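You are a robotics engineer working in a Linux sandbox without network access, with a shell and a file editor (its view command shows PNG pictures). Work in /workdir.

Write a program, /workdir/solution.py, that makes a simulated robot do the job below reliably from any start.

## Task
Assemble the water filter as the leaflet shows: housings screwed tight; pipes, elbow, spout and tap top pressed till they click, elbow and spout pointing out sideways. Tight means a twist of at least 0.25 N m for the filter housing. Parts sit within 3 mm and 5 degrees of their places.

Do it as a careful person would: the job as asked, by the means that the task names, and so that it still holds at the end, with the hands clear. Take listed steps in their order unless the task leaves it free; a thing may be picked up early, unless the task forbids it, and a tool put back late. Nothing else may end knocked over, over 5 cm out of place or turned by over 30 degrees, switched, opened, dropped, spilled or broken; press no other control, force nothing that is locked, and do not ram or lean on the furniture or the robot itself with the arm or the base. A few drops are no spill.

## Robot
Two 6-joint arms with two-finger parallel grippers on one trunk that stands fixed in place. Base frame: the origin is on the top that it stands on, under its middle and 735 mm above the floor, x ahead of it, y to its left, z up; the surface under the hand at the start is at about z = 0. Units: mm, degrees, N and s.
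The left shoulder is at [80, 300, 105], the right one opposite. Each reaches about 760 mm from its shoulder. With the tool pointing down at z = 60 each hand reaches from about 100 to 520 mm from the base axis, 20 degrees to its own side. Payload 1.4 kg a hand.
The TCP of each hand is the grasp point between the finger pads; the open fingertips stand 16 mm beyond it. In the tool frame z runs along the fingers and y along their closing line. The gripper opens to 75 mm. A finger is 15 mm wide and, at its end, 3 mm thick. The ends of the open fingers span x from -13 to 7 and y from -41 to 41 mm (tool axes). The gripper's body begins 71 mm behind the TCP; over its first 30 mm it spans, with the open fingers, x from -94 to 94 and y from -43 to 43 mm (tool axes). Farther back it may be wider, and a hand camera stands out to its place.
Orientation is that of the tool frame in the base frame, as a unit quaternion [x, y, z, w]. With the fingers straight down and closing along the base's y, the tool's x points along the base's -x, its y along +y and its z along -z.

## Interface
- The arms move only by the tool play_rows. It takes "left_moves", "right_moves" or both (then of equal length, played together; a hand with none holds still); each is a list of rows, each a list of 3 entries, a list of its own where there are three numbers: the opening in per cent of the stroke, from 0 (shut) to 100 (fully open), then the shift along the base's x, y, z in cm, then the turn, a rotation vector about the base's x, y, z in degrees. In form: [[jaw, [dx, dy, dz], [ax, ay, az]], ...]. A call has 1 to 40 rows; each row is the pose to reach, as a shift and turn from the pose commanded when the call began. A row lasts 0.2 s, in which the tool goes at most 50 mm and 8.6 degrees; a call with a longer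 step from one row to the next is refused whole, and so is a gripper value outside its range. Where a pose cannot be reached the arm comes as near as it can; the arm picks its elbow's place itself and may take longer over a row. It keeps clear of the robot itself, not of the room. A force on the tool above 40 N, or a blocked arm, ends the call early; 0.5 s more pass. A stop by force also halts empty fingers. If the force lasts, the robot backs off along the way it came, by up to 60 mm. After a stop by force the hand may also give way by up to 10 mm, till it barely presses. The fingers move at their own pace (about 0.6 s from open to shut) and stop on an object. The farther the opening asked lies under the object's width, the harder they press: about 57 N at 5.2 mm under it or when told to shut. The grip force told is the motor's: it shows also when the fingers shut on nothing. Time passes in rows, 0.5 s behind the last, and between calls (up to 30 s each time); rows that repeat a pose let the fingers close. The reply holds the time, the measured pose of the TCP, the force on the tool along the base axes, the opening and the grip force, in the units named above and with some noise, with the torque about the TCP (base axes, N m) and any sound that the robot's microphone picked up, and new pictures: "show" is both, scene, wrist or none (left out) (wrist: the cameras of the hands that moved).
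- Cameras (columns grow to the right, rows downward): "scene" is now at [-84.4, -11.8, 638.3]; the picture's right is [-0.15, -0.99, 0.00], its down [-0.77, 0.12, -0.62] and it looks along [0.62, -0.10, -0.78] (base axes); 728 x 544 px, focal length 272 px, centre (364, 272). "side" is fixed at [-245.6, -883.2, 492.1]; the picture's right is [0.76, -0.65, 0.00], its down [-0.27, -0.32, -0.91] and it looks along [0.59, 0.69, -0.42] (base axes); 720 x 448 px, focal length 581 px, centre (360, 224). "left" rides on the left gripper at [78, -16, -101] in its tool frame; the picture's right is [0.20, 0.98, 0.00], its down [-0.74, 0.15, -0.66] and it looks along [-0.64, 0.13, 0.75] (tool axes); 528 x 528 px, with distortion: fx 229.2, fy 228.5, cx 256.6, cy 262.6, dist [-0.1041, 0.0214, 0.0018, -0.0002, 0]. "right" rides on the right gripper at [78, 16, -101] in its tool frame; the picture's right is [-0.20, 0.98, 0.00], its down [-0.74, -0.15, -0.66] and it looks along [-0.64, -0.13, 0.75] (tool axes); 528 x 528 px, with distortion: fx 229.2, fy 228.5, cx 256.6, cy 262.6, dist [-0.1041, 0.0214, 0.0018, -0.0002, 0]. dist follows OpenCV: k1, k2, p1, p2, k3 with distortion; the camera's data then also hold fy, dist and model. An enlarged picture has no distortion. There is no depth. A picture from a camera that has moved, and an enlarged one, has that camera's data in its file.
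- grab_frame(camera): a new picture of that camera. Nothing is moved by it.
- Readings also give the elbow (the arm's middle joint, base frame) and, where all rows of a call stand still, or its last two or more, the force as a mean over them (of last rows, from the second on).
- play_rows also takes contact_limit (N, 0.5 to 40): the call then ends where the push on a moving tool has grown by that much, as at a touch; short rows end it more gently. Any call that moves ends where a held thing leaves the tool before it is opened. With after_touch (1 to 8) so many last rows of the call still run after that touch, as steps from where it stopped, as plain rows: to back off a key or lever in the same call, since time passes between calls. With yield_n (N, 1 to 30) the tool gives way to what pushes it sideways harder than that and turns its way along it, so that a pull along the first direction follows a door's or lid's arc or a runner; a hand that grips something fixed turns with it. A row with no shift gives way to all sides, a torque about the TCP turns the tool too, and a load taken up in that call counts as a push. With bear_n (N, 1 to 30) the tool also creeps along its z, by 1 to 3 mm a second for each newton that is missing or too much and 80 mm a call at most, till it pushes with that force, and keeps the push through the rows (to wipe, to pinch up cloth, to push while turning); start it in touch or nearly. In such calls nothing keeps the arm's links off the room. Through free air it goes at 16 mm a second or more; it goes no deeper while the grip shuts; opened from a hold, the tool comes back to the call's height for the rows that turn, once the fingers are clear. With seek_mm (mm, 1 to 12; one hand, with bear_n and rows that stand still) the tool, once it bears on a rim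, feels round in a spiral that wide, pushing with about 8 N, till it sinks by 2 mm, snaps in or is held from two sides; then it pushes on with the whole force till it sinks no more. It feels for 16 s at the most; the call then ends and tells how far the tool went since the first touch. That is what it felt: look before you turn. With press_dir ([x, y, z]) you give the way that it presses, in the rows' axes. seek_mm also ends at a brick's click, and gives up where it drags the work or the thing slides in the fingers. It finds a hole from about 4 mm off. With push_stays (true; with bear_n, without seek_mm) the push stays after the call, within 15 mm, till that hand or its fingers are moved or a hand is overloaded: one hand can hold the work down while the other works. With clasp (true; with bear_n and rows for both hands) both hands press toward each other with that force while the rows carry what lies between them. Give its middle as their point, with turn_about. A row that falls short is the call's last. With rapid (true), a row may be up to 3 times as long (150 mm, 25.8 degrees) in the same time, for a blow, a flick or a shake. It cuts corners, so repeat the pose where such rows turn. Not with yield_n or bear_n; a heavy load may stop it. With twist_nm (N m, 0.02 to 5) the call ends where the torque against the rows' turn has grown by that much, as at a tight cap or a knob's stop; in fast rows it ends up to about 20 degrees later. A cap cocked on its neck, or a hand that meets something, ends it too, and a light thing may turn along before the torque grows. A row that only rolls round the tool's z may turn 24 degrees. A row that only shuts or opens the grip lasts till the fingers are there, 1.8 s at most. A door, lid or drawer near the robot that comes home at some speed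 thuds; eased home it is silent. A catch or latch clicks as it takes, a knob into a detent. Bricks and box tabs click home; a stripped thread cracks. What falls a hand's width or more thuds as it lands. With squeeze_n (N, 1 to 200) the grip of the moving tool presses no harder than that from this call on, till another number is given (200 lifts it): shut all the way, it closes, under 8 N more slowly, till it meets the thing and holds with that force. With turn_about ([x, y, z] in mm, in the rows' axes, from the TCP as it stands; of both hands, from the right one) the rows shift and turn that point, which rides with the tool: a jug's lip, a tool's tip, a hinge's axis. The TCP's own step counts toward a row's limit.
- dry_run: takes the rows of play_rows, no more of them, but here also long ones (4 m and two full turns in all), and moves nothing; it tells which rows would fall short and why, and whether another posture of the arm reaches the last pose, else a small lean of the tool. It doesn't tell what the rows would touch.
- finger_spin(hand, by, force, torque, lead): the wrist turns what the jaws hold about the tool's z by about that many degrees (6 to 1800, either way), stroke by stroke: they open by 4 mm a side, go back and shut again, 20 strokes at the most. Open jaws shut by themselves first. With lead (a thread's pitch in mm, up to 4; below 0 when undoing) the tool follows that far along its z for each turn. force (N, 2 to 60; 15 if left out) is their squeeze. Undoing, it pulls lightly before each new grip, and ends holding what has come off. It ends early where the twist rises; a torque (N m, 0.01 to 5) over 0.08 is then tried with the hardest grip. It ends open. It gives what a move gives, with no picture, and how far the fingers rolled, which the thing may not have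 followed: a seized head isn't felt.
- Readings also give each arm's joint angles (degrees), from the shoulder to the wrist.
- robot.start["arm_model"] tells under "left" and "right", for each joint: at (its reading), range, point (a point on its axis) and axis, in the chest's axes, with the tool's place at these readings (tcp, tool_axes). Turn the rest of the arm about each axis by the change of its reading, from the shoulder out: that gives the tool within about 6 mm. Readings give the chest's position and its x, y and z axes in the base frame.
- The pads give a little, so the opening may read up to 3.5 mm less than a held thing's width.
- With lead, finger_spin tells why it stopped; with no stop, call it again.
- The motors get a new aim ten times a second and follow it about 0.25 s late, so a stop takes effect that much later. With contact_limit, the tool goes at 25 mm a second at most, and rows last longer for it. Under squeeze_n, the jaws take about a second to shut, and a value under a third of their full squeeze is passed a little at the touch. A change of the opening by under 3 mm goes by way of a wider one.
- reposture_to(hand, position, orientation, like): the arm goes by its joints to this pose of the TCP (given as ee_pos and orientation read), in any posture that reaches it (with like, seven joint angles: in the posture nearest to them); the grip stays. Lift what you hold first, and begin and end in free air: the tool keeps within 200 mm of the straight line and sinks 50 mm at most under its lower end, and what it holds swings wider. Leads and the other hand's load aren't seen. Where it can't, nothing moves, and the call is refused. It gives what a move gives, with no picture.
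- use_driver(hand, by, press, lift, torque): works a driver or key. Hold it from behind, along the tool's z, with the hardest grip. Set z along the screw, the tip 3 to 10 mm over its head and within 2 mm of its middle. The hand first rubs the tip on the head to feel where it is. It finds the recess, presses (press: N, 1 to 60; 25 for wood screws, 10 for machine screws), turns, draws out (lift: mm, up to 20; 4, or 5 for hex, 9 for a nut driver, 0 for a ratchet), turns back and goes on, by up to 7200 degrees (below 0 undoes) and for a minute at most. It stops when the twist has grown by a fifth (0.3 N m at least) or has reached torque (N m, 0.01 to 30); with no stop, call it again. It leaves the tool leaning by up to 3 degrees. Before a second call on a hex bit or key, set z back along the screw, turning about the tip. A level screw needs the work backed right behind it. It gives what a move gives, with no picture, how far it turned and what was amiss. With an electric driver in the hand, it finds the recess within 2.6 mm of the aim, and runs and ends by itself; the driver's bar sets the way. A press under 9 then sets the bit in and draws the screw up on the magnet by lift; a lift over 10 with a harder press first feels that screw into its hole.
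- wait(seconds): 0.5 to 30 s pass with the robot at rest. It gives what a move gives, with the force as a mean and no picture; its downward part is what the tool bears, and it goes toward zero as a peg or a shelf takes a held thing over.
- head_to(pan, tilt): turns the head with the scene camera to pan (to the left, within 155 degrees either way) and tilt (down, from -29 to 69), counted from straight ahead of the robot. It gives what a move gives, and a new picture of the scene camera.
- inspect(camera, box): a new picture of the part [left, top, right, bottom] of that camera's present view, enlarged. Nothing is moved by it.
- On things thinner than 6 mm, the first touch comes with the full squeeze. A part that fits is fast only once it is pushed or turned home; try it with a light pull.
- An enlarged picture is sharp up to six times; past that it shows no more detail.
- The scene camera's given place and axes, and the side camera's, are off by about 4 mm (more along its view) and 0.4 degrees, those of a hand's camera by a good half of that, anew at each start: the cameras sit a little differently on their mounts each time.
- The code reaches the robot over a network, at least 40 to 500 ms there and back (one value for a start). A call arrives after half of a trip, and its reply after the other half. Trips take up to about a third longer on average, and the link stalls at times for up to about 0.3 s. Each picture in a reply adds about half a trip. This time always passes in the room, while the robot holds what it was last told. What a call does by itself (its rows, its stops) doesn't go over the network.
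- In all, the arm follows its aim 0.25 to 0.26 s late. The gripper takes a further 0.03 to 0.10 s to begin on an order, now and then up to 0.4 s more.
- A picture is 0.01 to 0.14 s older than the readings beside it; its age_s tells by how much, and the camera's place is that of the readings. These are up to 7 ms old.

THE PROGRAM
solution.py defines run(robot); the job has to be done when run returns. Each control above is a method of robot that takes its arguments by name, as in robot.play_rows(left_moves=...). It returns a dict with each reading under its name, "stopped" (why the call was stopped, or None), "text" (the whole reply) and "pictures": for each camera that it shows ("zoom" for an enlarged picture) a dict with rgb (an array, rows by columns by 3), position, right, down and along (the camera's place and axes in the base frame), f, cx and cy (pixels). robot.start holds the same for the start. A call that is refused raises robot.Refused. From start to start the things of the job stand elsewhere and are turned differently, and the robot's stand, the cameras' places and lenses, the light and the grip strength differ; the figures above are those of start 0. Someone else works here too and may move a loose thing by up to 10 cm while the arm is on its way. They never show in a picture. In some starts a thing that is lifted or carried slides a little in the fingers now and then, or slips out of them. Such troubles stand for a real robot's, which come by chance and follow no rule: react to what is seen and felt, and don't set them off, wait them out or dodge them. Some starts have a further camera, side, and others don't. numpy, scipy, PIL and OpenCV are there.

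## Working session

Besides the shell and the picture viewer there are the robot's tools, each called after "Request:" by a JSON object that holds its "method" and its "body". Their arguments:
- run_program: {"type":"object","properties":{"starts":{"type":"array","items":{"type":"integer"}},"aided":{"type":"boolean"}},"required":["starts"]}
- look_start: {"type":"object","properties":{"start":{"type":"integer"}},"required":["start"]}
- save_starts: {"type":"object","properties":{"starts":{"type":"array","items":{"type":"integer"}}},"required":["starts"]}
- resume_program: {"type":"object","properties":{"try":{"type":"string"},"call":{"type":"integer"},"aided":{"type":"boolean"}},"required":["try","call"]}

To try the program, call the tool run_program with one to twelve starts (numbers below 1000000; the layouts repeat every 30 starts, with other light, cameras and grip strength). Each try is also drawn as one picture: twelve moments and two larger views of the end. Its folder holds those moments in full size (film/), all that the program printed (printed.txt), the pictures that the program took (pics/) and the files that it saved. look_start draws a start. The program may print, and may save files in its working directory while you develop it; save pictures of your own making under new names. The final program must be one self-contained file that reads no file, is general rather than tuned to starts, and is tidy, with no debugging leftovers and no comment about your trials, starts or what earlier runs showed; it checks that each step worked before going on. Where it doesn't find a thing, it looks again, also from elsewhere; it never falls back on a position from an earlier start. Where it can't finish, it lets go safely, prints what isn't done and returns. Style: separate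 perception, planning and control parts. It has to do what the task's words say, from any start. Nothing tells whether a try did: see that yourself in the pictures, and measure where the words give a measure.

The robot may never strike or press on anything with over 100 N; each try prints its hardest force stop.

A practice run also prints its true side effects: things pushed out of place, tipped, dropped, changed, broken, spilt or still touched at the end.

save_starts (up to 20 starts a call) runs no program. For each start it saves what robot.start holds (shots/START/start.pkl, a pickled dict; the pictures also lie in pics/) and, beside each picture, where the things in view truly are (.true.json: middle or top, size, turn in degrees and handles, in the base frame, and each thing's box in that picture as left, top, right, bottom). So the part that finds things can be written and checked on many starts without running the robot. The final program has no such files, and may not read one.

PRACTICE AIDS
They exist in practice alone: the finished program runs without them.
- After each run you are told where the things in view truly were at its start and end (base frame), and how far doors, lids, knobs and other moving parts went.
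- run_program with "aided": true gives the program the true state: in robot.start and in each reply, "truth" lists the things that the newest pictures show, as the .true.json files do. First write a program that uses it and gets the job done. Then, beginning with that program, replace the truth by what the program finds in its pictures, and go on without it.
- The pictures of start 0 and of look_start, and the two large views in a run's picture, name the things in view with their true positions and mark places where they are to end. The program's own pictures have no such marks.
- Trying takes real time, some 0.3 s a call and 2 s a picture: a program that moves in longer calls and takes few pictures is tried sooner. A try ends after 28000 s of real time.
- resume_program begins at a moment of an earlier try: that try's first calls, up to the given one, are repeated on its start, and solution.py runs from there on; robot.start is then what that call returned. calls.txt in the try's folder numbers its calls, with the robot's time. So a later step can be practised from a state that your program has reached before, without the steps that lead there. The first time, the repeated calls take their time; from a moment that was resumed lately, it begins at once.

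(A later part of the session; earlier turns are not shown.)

```bash
cd /workdir; cat exp/pa7.py exp/pa5.py; cat src/s10_geometry.py | sed -n 90,191p; grep -n "class Obstacles" -A45 src/s20_shapes.py; grep -n "def kinematics" -B2 -A40 src/s50_calibration.py; grep -n "ROBOT_SOLIDS\|HAND_SAMPLE\|SELF_MARGINS\|UPPER_ARM\|\.body\b" src/*.py
```

```text
from pa5 import *
np.set_printoptions(precision=0,suppress=True,linewidth=200)
S=[]
for h,qs,opening,k,why,short in D:
    n=len(qs) if k is None else max(int(k-short/2.6+1),0) if k>13 else k
    if n>0: S.append((h,qs[n-1],opening,1))
    if k is not None: S.append((h,qs[k],opening,0))
for h,q,jaw,kind,pos,score,text in sum((pickle.load(open(f,'rb')) for f in glob.glob('/workdir/runs/016_start*/probe.pkl')),[]):
    if 'every row' in text or 'meet' in text: S.append((h,np.array(q,float),jaw*.75,int('every row' in text)))
Y=np.array([s[3] for s in S],bool); F=[link_frames(s[0],s[1]) for s in S]
P=np.array([np.r_[apply(f[6],hand_points(s[0],s[2])),arm_points(f)[-5:]] for s,f in zip(S,F)]); R=np.r_[HAND[:,3],ARM[-5:,4]]
L0=np.array([apply(inverse(f[0]),p) for f,p in zip(F,P)]); L1=np.array([apply(inverse(f[1]),p) for f,p in zip(F,P)])
foot=P-np.where(P[:,:1,1:2]>0,ARM_FOOT['left'],ARM_FOOT['right'])
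OA=np.array([Obstacles([arm_solid(other(s[0]),PARKED)]).gaps(p,0.,far=200) for s,p in zip(S,P)])
def dist(s,p): return s.distance(p.reshape(-1,3)).reshape(p.shape[:2])
TR=dist(ROBOT_SOLIDS[0].subset([0]),P); PO=dist(ROBOT_SOLIDS[0].subset([1]),P)
par=dict(m0=2,m1=15,m2=21,m3=14,m4=27,m5=5,mc=5,ma=15,tr=-4,po=-4,oa=-4,fr=42,fh=70,L=105,x1=42,h0=8,a=30,b=40,h=60,ur=28,u0=-25,lr=28,l1=40,zr=20,zx=10,z1=130)
import functools
@functools.lru_cache(8)
def d_hull(L,x1,h0,a,b,h): return dist(Block([(x,y,z) for x in(-38,x1) for y in(-L,L) for z in(-5,h0)]+[(x,y,h) for x in(-a,a) for y in(-b,b)]),foot)
@functools.lru_cache(16)
def d_rod(which,a,b,r,x=0): return dist(Rods.of([rod((x,0,a),(x,0,b),r,ANY)]),{'f':foot,'0':L0,'1':L1}[which])
def parts(p):
    m=np.r_[np.where(HAND[:,0]+0*HAND[:,2]>-30*(HAND[:,2]<-100)+999*(HAND[:,2]>=-100),p['mc'],np.interp(-HAND[:,2],(-15,0,22,56,75,110),[p['m%d'%i] for i in range(6)])),np.full(5,p['ma'])]+R
    up=np.r_[np.zeros(len(HAND)),np.full(5,99)]
    return {k:(d-m).min(1) for k,d in dict(tr=TR-p['tr'],po=PO-p['po'],oa=OA-p['oa'],foot=d_rod('f',0,p['fh'],p['fr']),hull=d_hull(*[p[k] for k in('L','x1','h0','a','b','h')]),
        up=d_rod('1',p['u0'],264,p['ur'])+up,low=d_rod('1',p['u0'],p['l1'],p['lr'])+up,zero=d_rod('0',50,p['z1'],p['zr'],p['zx'])+up).items()}
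def gap(p): return np.min(list(parts(p).values()),0)
def cost(p):
    g=gap(p); return (np.where(Y,1,1.5)*np.minimum(np.logaddexp(0,np.where(Y,-g,g)/2.5),5)).sum()
def report(p):
    g=gap(p); print(round(cost(p)),p); print(' '.join(f"{lo}:{Y[m].sum()}/{m.sum()}" for lo in range(-12,20,2) for m in [(g>=lo)&(g<lo+2)]),'bad>20:',(~Y&(g>20)).sum())
if __name__=='__main__':
    report(dict(par,h=9,zr=1))
    p=dict(par)
    for step in (8,6,4,3,2,2,1):
        for k in p:
            best=cost(p)
            for d in (step,-step):
                while True:
                    q=dict(p); q[k]+=d
                    if k in('a','b','zr','h0') and q[k]<1: break
                    c=cost(q)
                    if c<best-0.3: p,best=q,c
                    else: break
        report(p)
    pp=parts(p); names=list(pp); A=np.array(list(pp.values())); w=A.argmin(0); g=A.min(0)
    for i,n in enumerate(names): print(n,(w==i).sum(),'bad',np.percentile(g[(w==i)&~Y],[50,90,97]) if ((w==i)&~Y).any() else '','ok',np.percentile(g[(w==i)&Y],[3,10,50]) if ((w==i)&Y).any() else '')
import sys; sys.path.insert(0,'/workdir/src')
import pickle,glob,re,collections
from s65_paths import *
E=sum((pickle.load(open(f,'rb')) for f in glob.glob('/workdir/runs/024_start*/probe.pkl')),[])
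print(collections.Counter(re.sub(r'[-\d.]+,? ?','',(re.search(r'\(row \d+: ([^;]*);',t) or [0,t[:40]])[1]) for *_,t in E).most_common())
D=[]
for h,qs,opening,t in E:
    m=re.search(r'\(row (\d+): ([^;]*); short by ([\d.]+) mm',t)
    if m and 'meet' not in m.group(2): continue
    if not m and 'every row' not in t: continue
    D.append((h,qs,opening,int(m.group(1))-1 if m else None,m and m.group(2),m and float(m.group(3))))
def gaps(h,q,opening):
    f=link_frames(h,q); pts=apply(f[6],hand_points(h,opening)); r=HAND[:,3]+SELF_MARGINS; o=1 if h=='left' else 3
    S={'trunk':ROBOT_SOLIDS[0].subset([0]).grown(-4.),'pole':ROBOT_SOLIDS[0].subset([1]).grown(-4.),'plate':ROBOT_SOLIDS[o],'foot':ROBOT_SOLIDS[o+1].grown(-4.),'oplate':ROBOT_SOLIDS[4-o],'ofoot':ROBOT_SOLIDS[5-o].grown(-4.),'oarm':arm_solid(other(h),PARKED).grown(-4.)}
    P=np.r_[pts,arm_points(f)]; R=np.r_[r,ARM[:,4]+15]
    out={k:Obstacles([s]).gaps(P,R,far=99) for k,s in S.items()}
    out['upper']=UPPER_ARM.gaps(apply(inverse(f[1]),pts),r,far=99)
    return out
if __name__=='__main__':
    by=collections.defaultdict(list)
    for h,qs,opening,k,why,short in D:
        q=qs[-1] if k is None else qs[max(k-1,0)]
        g=gaps(h,q,opening); name=min(g,key=lambda n:g[n].min()); i=g[name].argmin()
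        by[name,k is not None].append((g[name].min(),short,i))
    for key in sorted(by):
        v=np.array([e[0] for e in by[key]]); print(key,len(v),np.percentile(v,[0,10,25,50,75,90,97,100]).round(0), 'short',np.median([e[1] or 0 for e in by[key]]))


def between(A, B, share):
    return nudged(A, difference(B, A) * share)


def lifted(T, vector):
    return pose(T[..., :3, :3], T[..., :3, 3] + vector)


def angle_between(a, b):
    return np.arccos(np.clip(np.sum(unit(a) * unit(b), -1), -1.0, 1.0))


def wrap(angle):
    return (angle + math.pi) % (2 * math.pi) - math.pi


def frame_along(z, x_hint=EX):
    """A rotation whose third column is z and whose first lies toward x_hint."""
    z = unit(z)
    x = x_hint - z * (z @ x_hint)
    if norm(x) < 1e-6:
        x = np.cross(z, EY if abs(z[1]) < 0.9 else EX)
    x = unit(x)
    return np.stack([x, np.cross(z, x), z], 1)


# ======================================================================================
# KINEMATICS: joints are (yaw, shoulder, elbow, pitch, swing, roll) in radians.
# ======================================================================================

HANDS = ("left", "right")
ARM_FOOT = {"left": np.array([60.0, 300.0, 0.0]), "right": np.array([60.0, -300.0, 0.0])}
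LINKS = [(20.0, 0.0, 105.0), (0.0, 0.0, 264.0), (-60.0, 0.0, 245.0), (0.0, 0.0, 74.0), (0.0, 0.0, 0.0)]
WRIST_TO_TCP = np.array([44.0, 0.0, 166.3])
LINK_MASSES = [(1, (0, 0, 132), 1.3), (2, (-50, 0, 130), 1.0), (3, (0, 0, 50), 0.45), (4, (0, 0, 10), 0.4), (5, (0, 0, 80), 0.7)]
JOINT_AXES = (2, 1, 1, 1, 0, 2)
JOINT_LOW = np.array([-145.0, -88.0, 2.0, -88.0, -88.0, -118.0]) * DEG
JOINT_HIGH = np.array([145.0, 118.0, 175.0, 88.0, 88.0, 118.0]) * DEG


def other(hand):
    return "left" if hand == "right" else "right"


def link_frames(hand, q):
    """The frames behind each of the six joints, and the tool frame."""
    q = np.asarray(q, float)
    frames = [pose(position=ARM_FOOT[hand]) @ turn(2, q[..., 0])]
    for k in range(1, 6):
        frames.append(frames[-1] @ (pose(position=LINKS[k - 1]) @ turn(JOINT_AXES[k], q[..., k])))
    return frames + [frames[-1] @ pose(position=WRIST_TO_TCP)]


def forward(hand, q):
    return link_frames(hand, q)[-1]


def solve_joints(hand, T, offsets=0.0):
    """Joints for tool poses, and how far they stay from their limits (below 0: out of reach).
    offsets: by how much the joints truly stand beyond their readings."""
    R = T[..., :3, :3]
    wrist = T[..., :3, 3] - R @ WRIST_TO_TCP - ARM_FOOT[hand]
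    yaw = np.arctan2(wrist[..., 1], wrist[..., 0])
    M = turn(2, -yaw)[..., :3, :3] @ R
    pitch = np.arctan2(M[..., 0, 2], M[..., 2, 2])
    swing = np.arcsin(np.clip(-M[..., 1, 2], -1.0, 1.0))
    roll = np.arctan2(M[..., 1, 0], M[..., 1, 1])
    radius = np.hypot(wrist[..., 0], wrist[..., 1])
    out = radius - LINKS[0][0] - LINKS[3][2] * np.sin(pitch)
    up = wrist[..., 2] - LINKS[0][2] - LINKS[3][2] * np.cos(pitch)
    upper, fore = LINKS[1][2], math.hypot(LINKS[2][0], LINKS[2][2])
    cosine = (out ** 2 + up ** 2 - upper ** 2 - fore ** 2) / (2 * upper * fore)
    bend = np.arccos(np.clip(cosine, -1.0, 1.0))
    shoulder = np.arctan2(out, up) - np.arctan2(fore * np.sin(bend), upper + fore * np.cos(bend))
    elbow = bend + math.atan2(-LINKS[2][0], LINKS[2][2])
    q = np.stack([yaw, shoulder, elbow, wrap(pitch - shoulder - elbow), swing, roll], -1) - offsets
    bend = np.where(cosine < 1.0, np.minimum(bend, bend + q[..., 2] - elbow), 0.0)
    margin = np.minimum(q - JOINT_LOW, JOINT_HIGH - q).min(-1)
    margin = np.minimum(margin, np.minimum(bend - 14 * DEG, (radius - 60.0) / 200.0))
    return q, np.minimum(margin, (76 * DEG - np.abs(swing)))


def joint_effects(hand, q, point):
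    """How a point that rides with the tool moves (mm) and turns for each joint's motion: 6 x 6."""
    frames = link_frames(hand, q)
    axes = np.array([frame[:3, axis] for frame, axis in zip(frames, JOINT_AXES)])
    return np.c_[np.cross(axes, point - np.array([frame[:3, 3] for frame in frames[:6]])), axes].T


def gravity_torques(hand, q):
    """The torque (N m) that the arm's own weight puts on each joint."""
    frames, torques = link_frames(hand, q), np.zeros(6)
    for link, centre, mass in LINK_MASSES:
        lift = joint_effects(hand, q, apply(frames[link], centre))[2]
        torques[:link + 1] -= 9.81e-3 * mass * lift[:link + 1]
    return torques


def pose_from_reading(reading, hand):
    return pose(Rotation.from_quat(reading[hand + "_orientation"]).as_matrix(), reading[hand + "_ee_pos"])
118:class Obstacles:
119-    """A set of Rods and Blocks."""
120-
121-    def __init__(self, solids):
122-        self.solids = list(solids)
123-        self.low, self.high = np.reshape([solid.bounds() for solid in self.solids], (-1, 2, 3)).transpose(1, 0, 2)
124-
125-    def gaps(self, points, radii=0.0, far=25.0):
126-        """The gap between each sphere (..., 3) and the nearest solid, up to far."""
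127-        flat = points.reshape(-1, 3)
128-        gaps = np.full(len(flat), float(far))
129-        if not len(flat):
130-            return gaps.reshape(points.shape[:-1])
131-        radii = np.broadcast_to(radii, points.shape[:-1]).ravel()
132-        low, high = ((flat.T + sign * (radii + far)).astype(np.float32) for sign in (-1, 1))
133-        for k in np.nonzero((self.low < high.max(1)).all(1) & (self.high > low.min(1)).all(1))[0]:
134-            a, b = self.low[k].astype(np.float32), self.high[k].astype(np.float32)
135-            near = np.nonzero((low[2] < b[2]) & (low[1] < b[1]) & (high[1] > a[1])
136-                              & (low[0] < b[0]) & (high[0] > a[0]))[0]
137-            if len(near):
138-                gaps[near] = np.minimum(gaps[near], self.solids[k].distance(flat[near]) - radii[near])
139-        return gaps.reshape(points.shape[:-1])
140-
141-
142-def thinned(points, spacing):
143-    """A subset that leaves none of the points farther away than spacing."""
144-    chosen, gaps = [], norm(points - points.mean(0)) + 1e3
145-    while gaps.max() > spacing:
146-        chosen.append(gaps.argmax())
147-        gaps = np.minimum(gaps, norm(points - points[chosen[-1]]))
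148-    return points[chosen]
149-
150-
151-class Shape:
152-    """The solids of a part, and its straight edges as (a, b, outward, tint)."""
153-
154-    def __init__(self, solids, lines=(), blocks=()):
155-        self.solids, self.lines, self.blocks = solids, lines, blocks
156-        get = lambda key: np.array([s[key] for s in solids])
157-        self.rods = Rods(get("a"), get("b"), (get("ra") + get("rb")) / 2, get("bore"))
158-        solid = ~get("clear")
159-        self.opaque = Rods(self.rods.a, self.rods.b, np.minimum(get("ra"), get("rb")), get("bore")).subset(solid)
160-        self._samples = {}
161-        self.tints = set(get("tint").tolist())
162-        self.skin = np.concatenate([a + t * (b - a) + radial * (ra + t * (rb - ra))
163-                                    for a, b, ra, rb in zip(get("a"), get("b"), get("ra"), get("rb"))
67-        return q
68-
69:    def kinematics(self, hand):
70-        return Kinematics(hand, self.footing(hand), DEG * self.errors(hand)[0])
71-
72-    def place_view(self, view, hand, posture):
73-        view.T = self.tool(hand, posture) @ self.mount(hand) @ inverse(forward(hand, posture[0])) @ view.told
74-
75-    def sensitivity(self, hand, posture, point):
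76-        """How a thing at a point seems to shift and turn for each of the filter's unknowns."""
77-        count, h = len(self.slots[hand]), 1e-3
78-        errors = self.errors(hand) + h * np.r_[np.zeros((1, count)), np.eye(count)].reshape(count + 1, -1, 6)
79-        frames = (small_moves(errors[:, 5], ARM_FOOT[hand]) @ forward(hand, posture[0] + self.joint_errors(hand, posture, errors))
80-                  @ small_moves(errors[:, 6], CAMERA_AT[hand]))
81-        moves = frames[0] @ inverse(frames[1:])
82-        slopes = np.zeros((6, len(self.state)))
83-        slopes[:, self.slots[hand]] = np.c_[apply(moves, point) - point, log_rotation(moves[:, :3, :3])].T / h
84-        return slopes
85-
86-    def move_on(self, hand, q):
87-        """Lets the local errors fade on the way to a new posture."""
88-        share, slots = self.local_share(hand, q), self.slots[hand][24:30]
89-        self.state[slots] *= share
90-        self.covariance[slots] *= share
91-        self.covariance[:, slots] *= share
92-        self.covariance[slots, slots] += (1 - share ** 2) * ARM_ERRORS[4, 1] ** 2
93-        self.seen_from[hand] = q
94-
95-    def loosen_base(self, shift_mm, turn_deg):
96-        self.covariance[np.ix_(self.base_slots, self.base_slots)] += spread(shift_mm, turn_deg)
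97-
98-    def expect(self, hand, posture, point, own_spread=None):
99-        """Before a fit: the sensitivity, and how firmly the thing is expected where it is thought to be.
100-        Without a spread of its own, the thing is the base."""
101-        slopes = self.sensitivity(hand, posture, point)
102-        if own_spread is None:
103-            slopes[:, self.base_slots], own_spread = np.eye(6), 0.0
104-        return slopes, np.linalg.inv(slopes @ self.covariance @ slopes.T + own_spread + spread(0.15, 0.04))
105-
106-    def learn(self, slopes, firmness, surprise, gained):
107-        """After a fit: takes in by how much it moved the thing. Returns the step of the base."""
108-        gain = self.covariance @ slopes.T @ firmness
109-        self.state += gain @ surprise
src/s25_catalogue.py:30:        self.body = Rods.of(body) if body else self.shape.rods
src/s25_catalogue.py:195:ROBOT_SOLIDS = [Rods.of([rod((0, 0, 0), (0, 0, 40), 58, ANY), rod((0, 0, 0), (-90, 0, 700), 34, ANY)])]
src/s25_catalogue.py:197:    ROBOT_SOLIDS += [Block.box(foot + (-38, -105, -5), foot + (42, 105, 8)),
src/s25_catalogue.py:226:HAND_SAMPLE = (np.arange(len(HAND)) % 3 == 0) | (HAND[:, 2] < -90.0)
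src/s25_catalogue.py:228:SELF_MARGINS = np.interp(-HAND[:, 2], (-15, 0, 22, 56, 75, 110), (2, 15, 21, 14, 27, 5))
src/s40_finding.py:25:        return self.kind.body.moved(self.T)
src/s40_finding.py:38:        self.fixed = [TABLE_BLOCK] + ROBOT_SOLIDS + [solid.moved(board) for solid in BOARD_SOLIDS]
src/s40_finding.py:39:        self.floors = [TABLE_BLOCK, self.fixed[1 + len(ROBOT_SOLIDS)]]
src/s40_finding.py:40:        self.fittings = ROBOT_SOLIDS + [solid.moved(board) for solid in BOARD_SOLIDS[1:-2]]
src/s40_finding.py:341:        region = self.view.covered([self.kind.body.moved(T)], 4) & ~self.familiar
src/s60_grasps.py:77:        screens = finger_screens(round(width)) + [ELBOW.body.subset(slice(2)).moved(T)]
src/s60_grasps.py:85:    body = Obstacles([kind.body])
src/s60_grasps.py:120:        self.body = Obstacles(s.grown(-4.0) if isinstance(s, Rods) else s for s in ROBOT_SOLIDS + [neighbour])
src/s60_grasps.py:145:        return np.minimum(gaps, self.body.gaps(points, HAND[:, 3] + SELF_MARGINS)).min(-1) + self.slack[0]
src/s60_grasps.py:156:        gaps = np.minimum(self.all.gaps(points, ARM[:, 4]), self.body.gaps(points, ARM[:, 4] + 15.0)).min(-1)
src/s60_grasps.py:157:        own = apply(inverse(frames[1]) @ frames[6], hand_points(self.hand, 50.0)[HAND_SAMPLE])
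src/s60_grasps.py:158:        return np.minimum(gaps, UPPER_ARM.gaps(own, (HAND[:, 3] + SELF_MARGINS)[HAND_SAMPLE]).min(-1)) + 2.0 * self.slack[0]
src/s60_grasps.py:162:        return UPPER_ARM.gaps(apply(inverse(self.arm.frames(q)[1]), points), 16.0).min(-1) + 2.0 * self.slack[0]
src/s60_grasps.py:171:UPPER_ARM = Obstacles([Rods.of([rod(-25, 264, 28, ANY)])])
src/s65_paths.py:23:        gaps = np.minimum(gaps, self.around.body.gaps(points[..., :len(HAND), :], HAND[:, 3] + SELF_MARGINS).min(-1))
src/s85_hands.py:35:        carried = [] if self.holder in (None, arm) else [self.held.kind.body.moved(self.held_pose())]
```

```bash
cd /workdir; grep -h "TEXT" runs/023_start66/log.txt | cut -c1-400 | head -5; grep -h "TEXT" runs/023_start37/log.txt | cut -c1-400 | head -3; grep -c "meet the robot" runs/023_start*/log.txt; sed -n 1,70p src/s50_calibration.py; cat exp/t2.py exp/nf.py exp/plan6.py
```

```text
   TEXT 239 (left hand out of reach, approached as far as the arm can: row 6 (row 6: the arm would meet the robot's body; short by 5.0 mm and 0.0 degrees))
   TEXT 258 (left hand out of reach, approached as far as the arm can: row 6 (row 6: the arm would meet the robot's body; short by 4.0 mm and 0.0 degrees))
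   TEXT 276 (left hand out of reach, approached as far as the arm can: row 4 (row 4: the arm would meet the robot's body; short by 10.0 mm and 2.0 degrees))
   TEXT 291 (left hand out of reach, approached as far as the arm can: row 35 (row 35: the arm would meet the robot's body; short by 6.0 mm and 2.0 degrees))
   TEXT 308 (left hand out of reach, approached as far as the arm can: row 6 (row 6: the arm would meet the robot's body; short by 6.0 mm and 0.0 degrees))
   TEXT 346 (stopped in row 4 (left hand): the torque grew by the amount asked; the commanded pose is now the measured one)
   TEXT 429 (stopped in row 4 (left hand): the torque grew by the amount asked; the commanded pose is now the measured one)
   TEXT 520 (stopped in row 5 (left hand): the torque grew by the amount asked; the commanded pose is now the measured one)
runs/023_start30/log.txt:1
runs/023_start31/log.txt:5
runs/023_start33/log.txt:0
runs/023_start37/log.txt:2
runs/023_start40/log.txt:0
runs/023_start42/log.txt:1
runs/023_start43/log.txt:0
runs/023_start44/log.txt:0
runs/023_start45/log.txt:0
runs/023_start66/log.txt:14
runs/023_start69/log.txt:1
runs/023_start87/log.txt:1
from s40_finding import *  #DEV

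# ======================================================================================
# PERCEPTION, CALIBRATION: where the hands truly are, learnt from what their cameras see.
# ======================================================================================

# For each arm, means and standard deviations in degrees and millimetres, six of each:
# zero offsets, flex per N m, play, gear errors, local errors, the arm's footing, the camera's mount.
ARM_ERRORS = np.array([
    [(0, 0.55, 0.3, 0, 0, 0), (1.1,) * 6],
    [(0, 0.02, 0.14, 0.15, 0.14, 0), (0.001, 0.08, 0.1, 0.2, 0.2, 0.001)],
    [(-0.25, -0.04, 0, 0, 0, -0.14), (0.07,) * 6],
    [(0, 0, 0, 0, -0.3, 0), (0.3,) * 6],
    [(0,) * 6, (0.1, 0.1, 0.12, 0.15, 0.15, 0.15)],
    [(0, 0, 0, 0, -0.6, 0), (7, 7, 2.5, 0.6, 0.8, 0.3)],
    [(0,) * 6, (2, 2, 2, 0.25, 0.25, 0.25)]], float)
MIDDLE_POSTURE = np.array([0.0, 0.0, 1.6, 1.0, 0.0, 0.0])
USUAL_TORQUES = np.array([0.0, 4.7, 5.6, 0.0, 0.0, 0.0])
CAMERA_AT = {hand: np.array([78.2, side, -100.3]) for hand, side in CAMERA_SIDE.items()}


def spread(shift_mm, turn_deg):
    """The covariance of a pose step."""
    return np.linalg.inv(information(shift_mm, turn_deg))


class Calibration:
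    """A Kalman filter over the errors of both arms and the pose of the base.
    A posture is (joint readings, by how many degrees the motors' aims lead them)."""

    def __init__(self):
        count = ARM_ERRORS[:, 0].size
        self.slots = {hand: np.arange(count) + k * count for k, hand in enumerate(HANDS)}
        self.base_slots = np.arange(6) + 2 * count
        self.state = np.r_[np.tile(ARM_ERRORS[:, 0].ravel(), 2), np.zeros(6)]
        self.covariance = np.diag(np.r_[np.tile(ARM_ERRORS[:, 1].ravel(), 2), np.zeros(6)] ** 2)
        self.seen_from = {hand: np.zeros(6) for hand in HANDS}

    def errors(self, hand):
        return self.state[self.slots[hand]].reshape(-1, 6)

    def local_share(self, hand, q):
        """How much of the error last seen still holds in another posture."""
        return math.exp(-norm(q - self.seen_from[hand]) / 0.6)

    def joint_errors(self, hand, posture, errors):
        q, lead = posture
        causes = np.array([np.ones(6), gravity_torques(hand, q) - USUAL_TORQUES, np.clip(lead, -1.0, 1.0),
                           np.sin(q - MIDDLE_POSTURE), np.full(6, self.local_share(hand, q))])
        return DEG * np.sum(errors[..., :5, :] * causes, -2)

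    def footing(self, hand):
        return small_moves(self.errors(hand)[5], ARM_FOOT[hand])

    def mount(self, hand):
        """The frame that the camera is truly fixed in, relative to the tool."""
        return small_moves(self.errors(hand)[6], CAMERA_AT[hand])

    def tool(self, hand, posture):
        return self.footing(hand) @ forward(hand, posture[0] + self.joint_errors(hand, posture, self.errors(hand)))

    def joints_for(self, hand, T, lead=np.zeros(6)):
        """The readings at which the tool truly has a pose."""
        q = true = solve_joints(hand, inverse(self.footing(hand)) @ T)[0]
        for _ in range(3):
            q = true - self.joint_errors(hand, (q, lead), self.errors(hand))
        return q

    def kinematics(self, hand):
        return Kinematics(hand, self.footing(hand), DEG * self.errors(hand)[0])
import ctypes, fcntl, random, traceback
ctypes.CDLL('libc.so.6').mallopt(-3, 1 << 20)
_survey = Eyes.survey
def _locked(self, *a, **k):
    files = [open(f'/tmp/survey{i}.lock', 'w') for i in range(4)]
    for f in files:
        try: fcntl.flock(f, fcntl.LOCK_EX | fcntl.LOCK_NB); break
        except OSError: pass
    else: fcntl.flock(random.choice(files), fcntl.LOCK_EX)
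    try: return _survey(self, *a, **k)
    finally: [f.close() for f in files]
Eyes.survey = _locked
def things(tap):
    t = tap.truth
    if t is None: return []
    if isinstance(t, dict): t = t.get('things', None) or sum([v['things'] if isinstance(v, dict) else v for v in t.values() if isinstance(v, (dict, list))], [])
    return [e for e in t if isinstance(e, dict) and 'centre' in e]
def verdict(job, tap):
    seen = {}
    for x in (-130, 0, 135):
        job.eyes.scene_zoom(apply(job.world.base, np.array(list(itertools.product((x - 45, x + 45), (-70, 60), (0, 110))))))
        seen.update({(e['name'], tuple(e['centre'])): e for e in things(tap)})
    base = [e for e in seen.values() if e['name'] == 'filter base']
    if not base: return log('no truth', str(tap.truth)[:300])
    B = pose(position=base[0]['centre']) @ turn(2, base[0]['yaw'] * DEG)
    log('TRUTH base', base[0]['centre'], base[0]['yaw'], base[0]['tilt'], '|', ' | '.join(f"{e['name'].split()[-1][:5]} {apply(inverse(B), np.array(e['centre'])).round().astype(int).tolist()} y{wrap((e['yaw'] - base[0]['yaw']) * DEG) / DEG:.0f} t{e['tilt']}" for e in sorted(seen.values(), key=lambda e: e['name']) if e is not base[0]))
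def run(robot):
    tap = Tap(robot); job = Job(tap); job.begin(52.0)
    steps(job, tap, ORDER)
def steps(job, tap, order):
    failed, t0 = [], tap.time
    for k in order:
        kind, place = STEPS[k]
        log("STEP", k, kind.name, now()); checkpoint(job, globals())
        tap.deadline = min(tap.time + (600 if kind in (HOUSING, ELBOW, SPOUT) or k == 0 else 300), t0 + 2700)
        try: done = job.fit(kind, place)
        except TimeoutError: done = False
        except Exception: done = False; log(traceback.format_exc())
        if not done:
            failed.append(k); log("FAILED", k); tap.deadline = tap.time + 90
            try: job.leave()
            except Exception: log(traceback.format_exc()); break
            if len(failed) > 2 or tap.time > t0 + 2700: break
    tap.deadline = 1e9
    job.leave(); verdict(job, tap)
    log("END", now()); print('failed', failed, 'last', k)
ORDER=range(18)
from ck import *
def at(run,step):
    for l in open(f'/workdir/runs/{run}/log.txt'):
        if l.startswith(f'STEP {step} '): call=l.split('[call ')[1].split()[0]
    return load(f'{run}/ck/{call}.pkl')
def detail(P,q):
    tools=P.arm.tool(q); pts=apply(tools,P.points)
    solved,margin=P.arm.solve(tools)
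    return f"all {P.around.all.gaps(pts,P.radii).min():.1f} arm {P.around.arm_gaps(q[None])[0]:.1f} body {P.around.body.gaps(pts[:len(HAND)],HAND[:,3]+SELF_MARGINS).min():.1f} margin {margin/DEG:.1f} dq {np.abs(solved-q).max():.3f} q {q/DEG}"
if __name__=='__main__':
    job=at('021_start20',12); W=job.world; kind,place=STEPS[12]
    part,goal,leg=job.choose(kind,W.base@place)
    arm=job.arms[leg.hand]
    so=leg.source@leg.T@shift(z=-leg.back)
    q=arm.joints_for(so)
    print(leg.hand,leg.cost,[ (h,a.q/DEG) for h,a in job.arms.items()])
    job.arms[other(leg.hand)].q=PARKED
    P=job.hands.pathfinder(arm,float(opening_for(leg.width)))
    print('start',detail(P,arm.q)); print('goal',detail(P,q)); print(P.path(arm.q,q), arm.width)
    for r in [(0, 0), (-6, 0), (-14, 0), (-24, 0), (-16, 10), (-34, 14)]:
        print(r,[P.edge_cost(e,e+np.array([0,*r,0,0,0])*DEG,min(2,P.room(np.array([arm.q,q]))[0].min()-1)) for e in (arm.q,q)])
"""closed-loop planning with Job.choose on synthetic layouts: plan6.py step first count"""
from plan2 import *
class H:
    def verify(s,*a): pass
    def examine(s,*a): pass
    def nearest_arm(s,*a): pass
class E: pass
def stub(W):
    job=Job.__new__(Job); job.arms={h:A(h) for h in HANDS}; job.hands=H(); job.eyes=E(); job.eyes.world=W; return job
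J.log=lambda *a:None
def synth2(seed,step):
    rng=np.random.default_rng(seed); W=world(seed%10); yb=W.board[1,3]; W.parts=[]
    if seed%5>=3:
        W.base=None
        while True:
            B=shift(rng.uniform(245,545),yb+rng.uniform(-80,100),48.7)@turn(2,rng.uniform(0,2*math.pi) if rng.random()<.6 else rng.choice([0,math.pi])+rng.normal()*.2)
            P=apply(B,np.array(list(itertools.product(np.linspace(-165,165,12),np.linspace(-70,70,6),(-25,0)))))
            if W.obstacles().gaps(P).min()>4: break
        W.set_base(B)
    for k,pl in STEPS[:step]:
        p=Part(k,W.base@pl); p.place=pl; W.parts.append(p)
    for k,_ in STEPS[step:]:
        for _ in range(999):
            left=k in (SEDIMENT,CARBON,RESIN,GUIDE,HOUSING)
            xy=np.array([rng.uniform(125,560),yb+(rng.uniform(-30,540) if left else rng.uniform(-540,30))])
            rests=k.rests[:2] if k in(ELBOW,HOUSING) else k.rests
            T=on_floor(W,k,turn(2,rng.uniform(0,6.28))@rests[rng.integers(len(rests))],xy)
            if free(W,k,T,gap=3.): W.parts.append(Part(k,T)); break
    return W,rng
def simulate(W,rng,step):
    job=stub(W); kind,place=STEPS[step]; d=''; last=None
    for n in range(10):
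        job.last_stop=last
        try: p,goal,leg=job.choose(kind,W.base@place)
        except Trouble:
            p=W.loose(kind)[0]
            return False,d+(' Xroute' if any(Router(W,job.arms,p,W.base@place,slack=4.).can_take() for p in W.loose(kind)) else ' Xtake')+f' {p.middle.round()} up{p.T[2,:3].round(1)} yb{W.board[1,3]:.0f}'
        if last is not None and goal is not None and leg.cost>last.cost-2: W.shunned.append(last.target@last.T)
        tl=lambda T:angle_between((T@leg.T)[:3,2],-EZ)/DEG
        d+=f" {'B:'+p.kind.name[:4] if goal is None else ''}{leg.hand[0].upper()}{leg.cost:.0f}({tl(leg.source):.0f}>{tl(leg.target):.0f}{'S'*leg.seated}){'!'*int(leg.slack/2)}"
        if leg.final: return True,d
        last=leg if goal is not None else None
        if leg.seated: p.T=leg.target@turn(2,rng.normal()*3*DEG*(p.kind is not PIPE)); p.T=W.settled(p)
        else:
            m=apply(leg.target,p.kind.shape.middle)
            p.T=on_floor(W,p.kind,turn(2,rng.normal()*3*DEG)@p.kind.levelled(leg.target),m[:2]+rng.normal(size=2)*2)
    return False,d+' Xloop'
if __name__=='__main__':
  first,count=map(int,sys.argv[2:4])
  for step in map(int,sys.argv[1].split(',')):
    bad=0; t0=time.time(); legs=[]; sl=0
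    for seed in range(first,first+count):
        W,rng=synth2(seed,step); t1=time.time(); ok,d=simulate(W,rng,step); bad+=not ok; legs.append(d.count('(')); sl+='!' in d
        if not ok or legs[-1]>3 or len(sys.argv)>4: print(' ',seed,f"base {W.base[:2,3].round()} yaw {math.atan2(W.base[1,0],W.base[0,0])/DEG:.0f}",d,f'{time.time()-t1:.0f}s',flush=True)
    print(step,STEPS[step][0].name,'bad',bad,'of',count,'legs',np.bincount(legs),'slack',sl,f'{time.time()-t0:.0f}s',flush=True)
```

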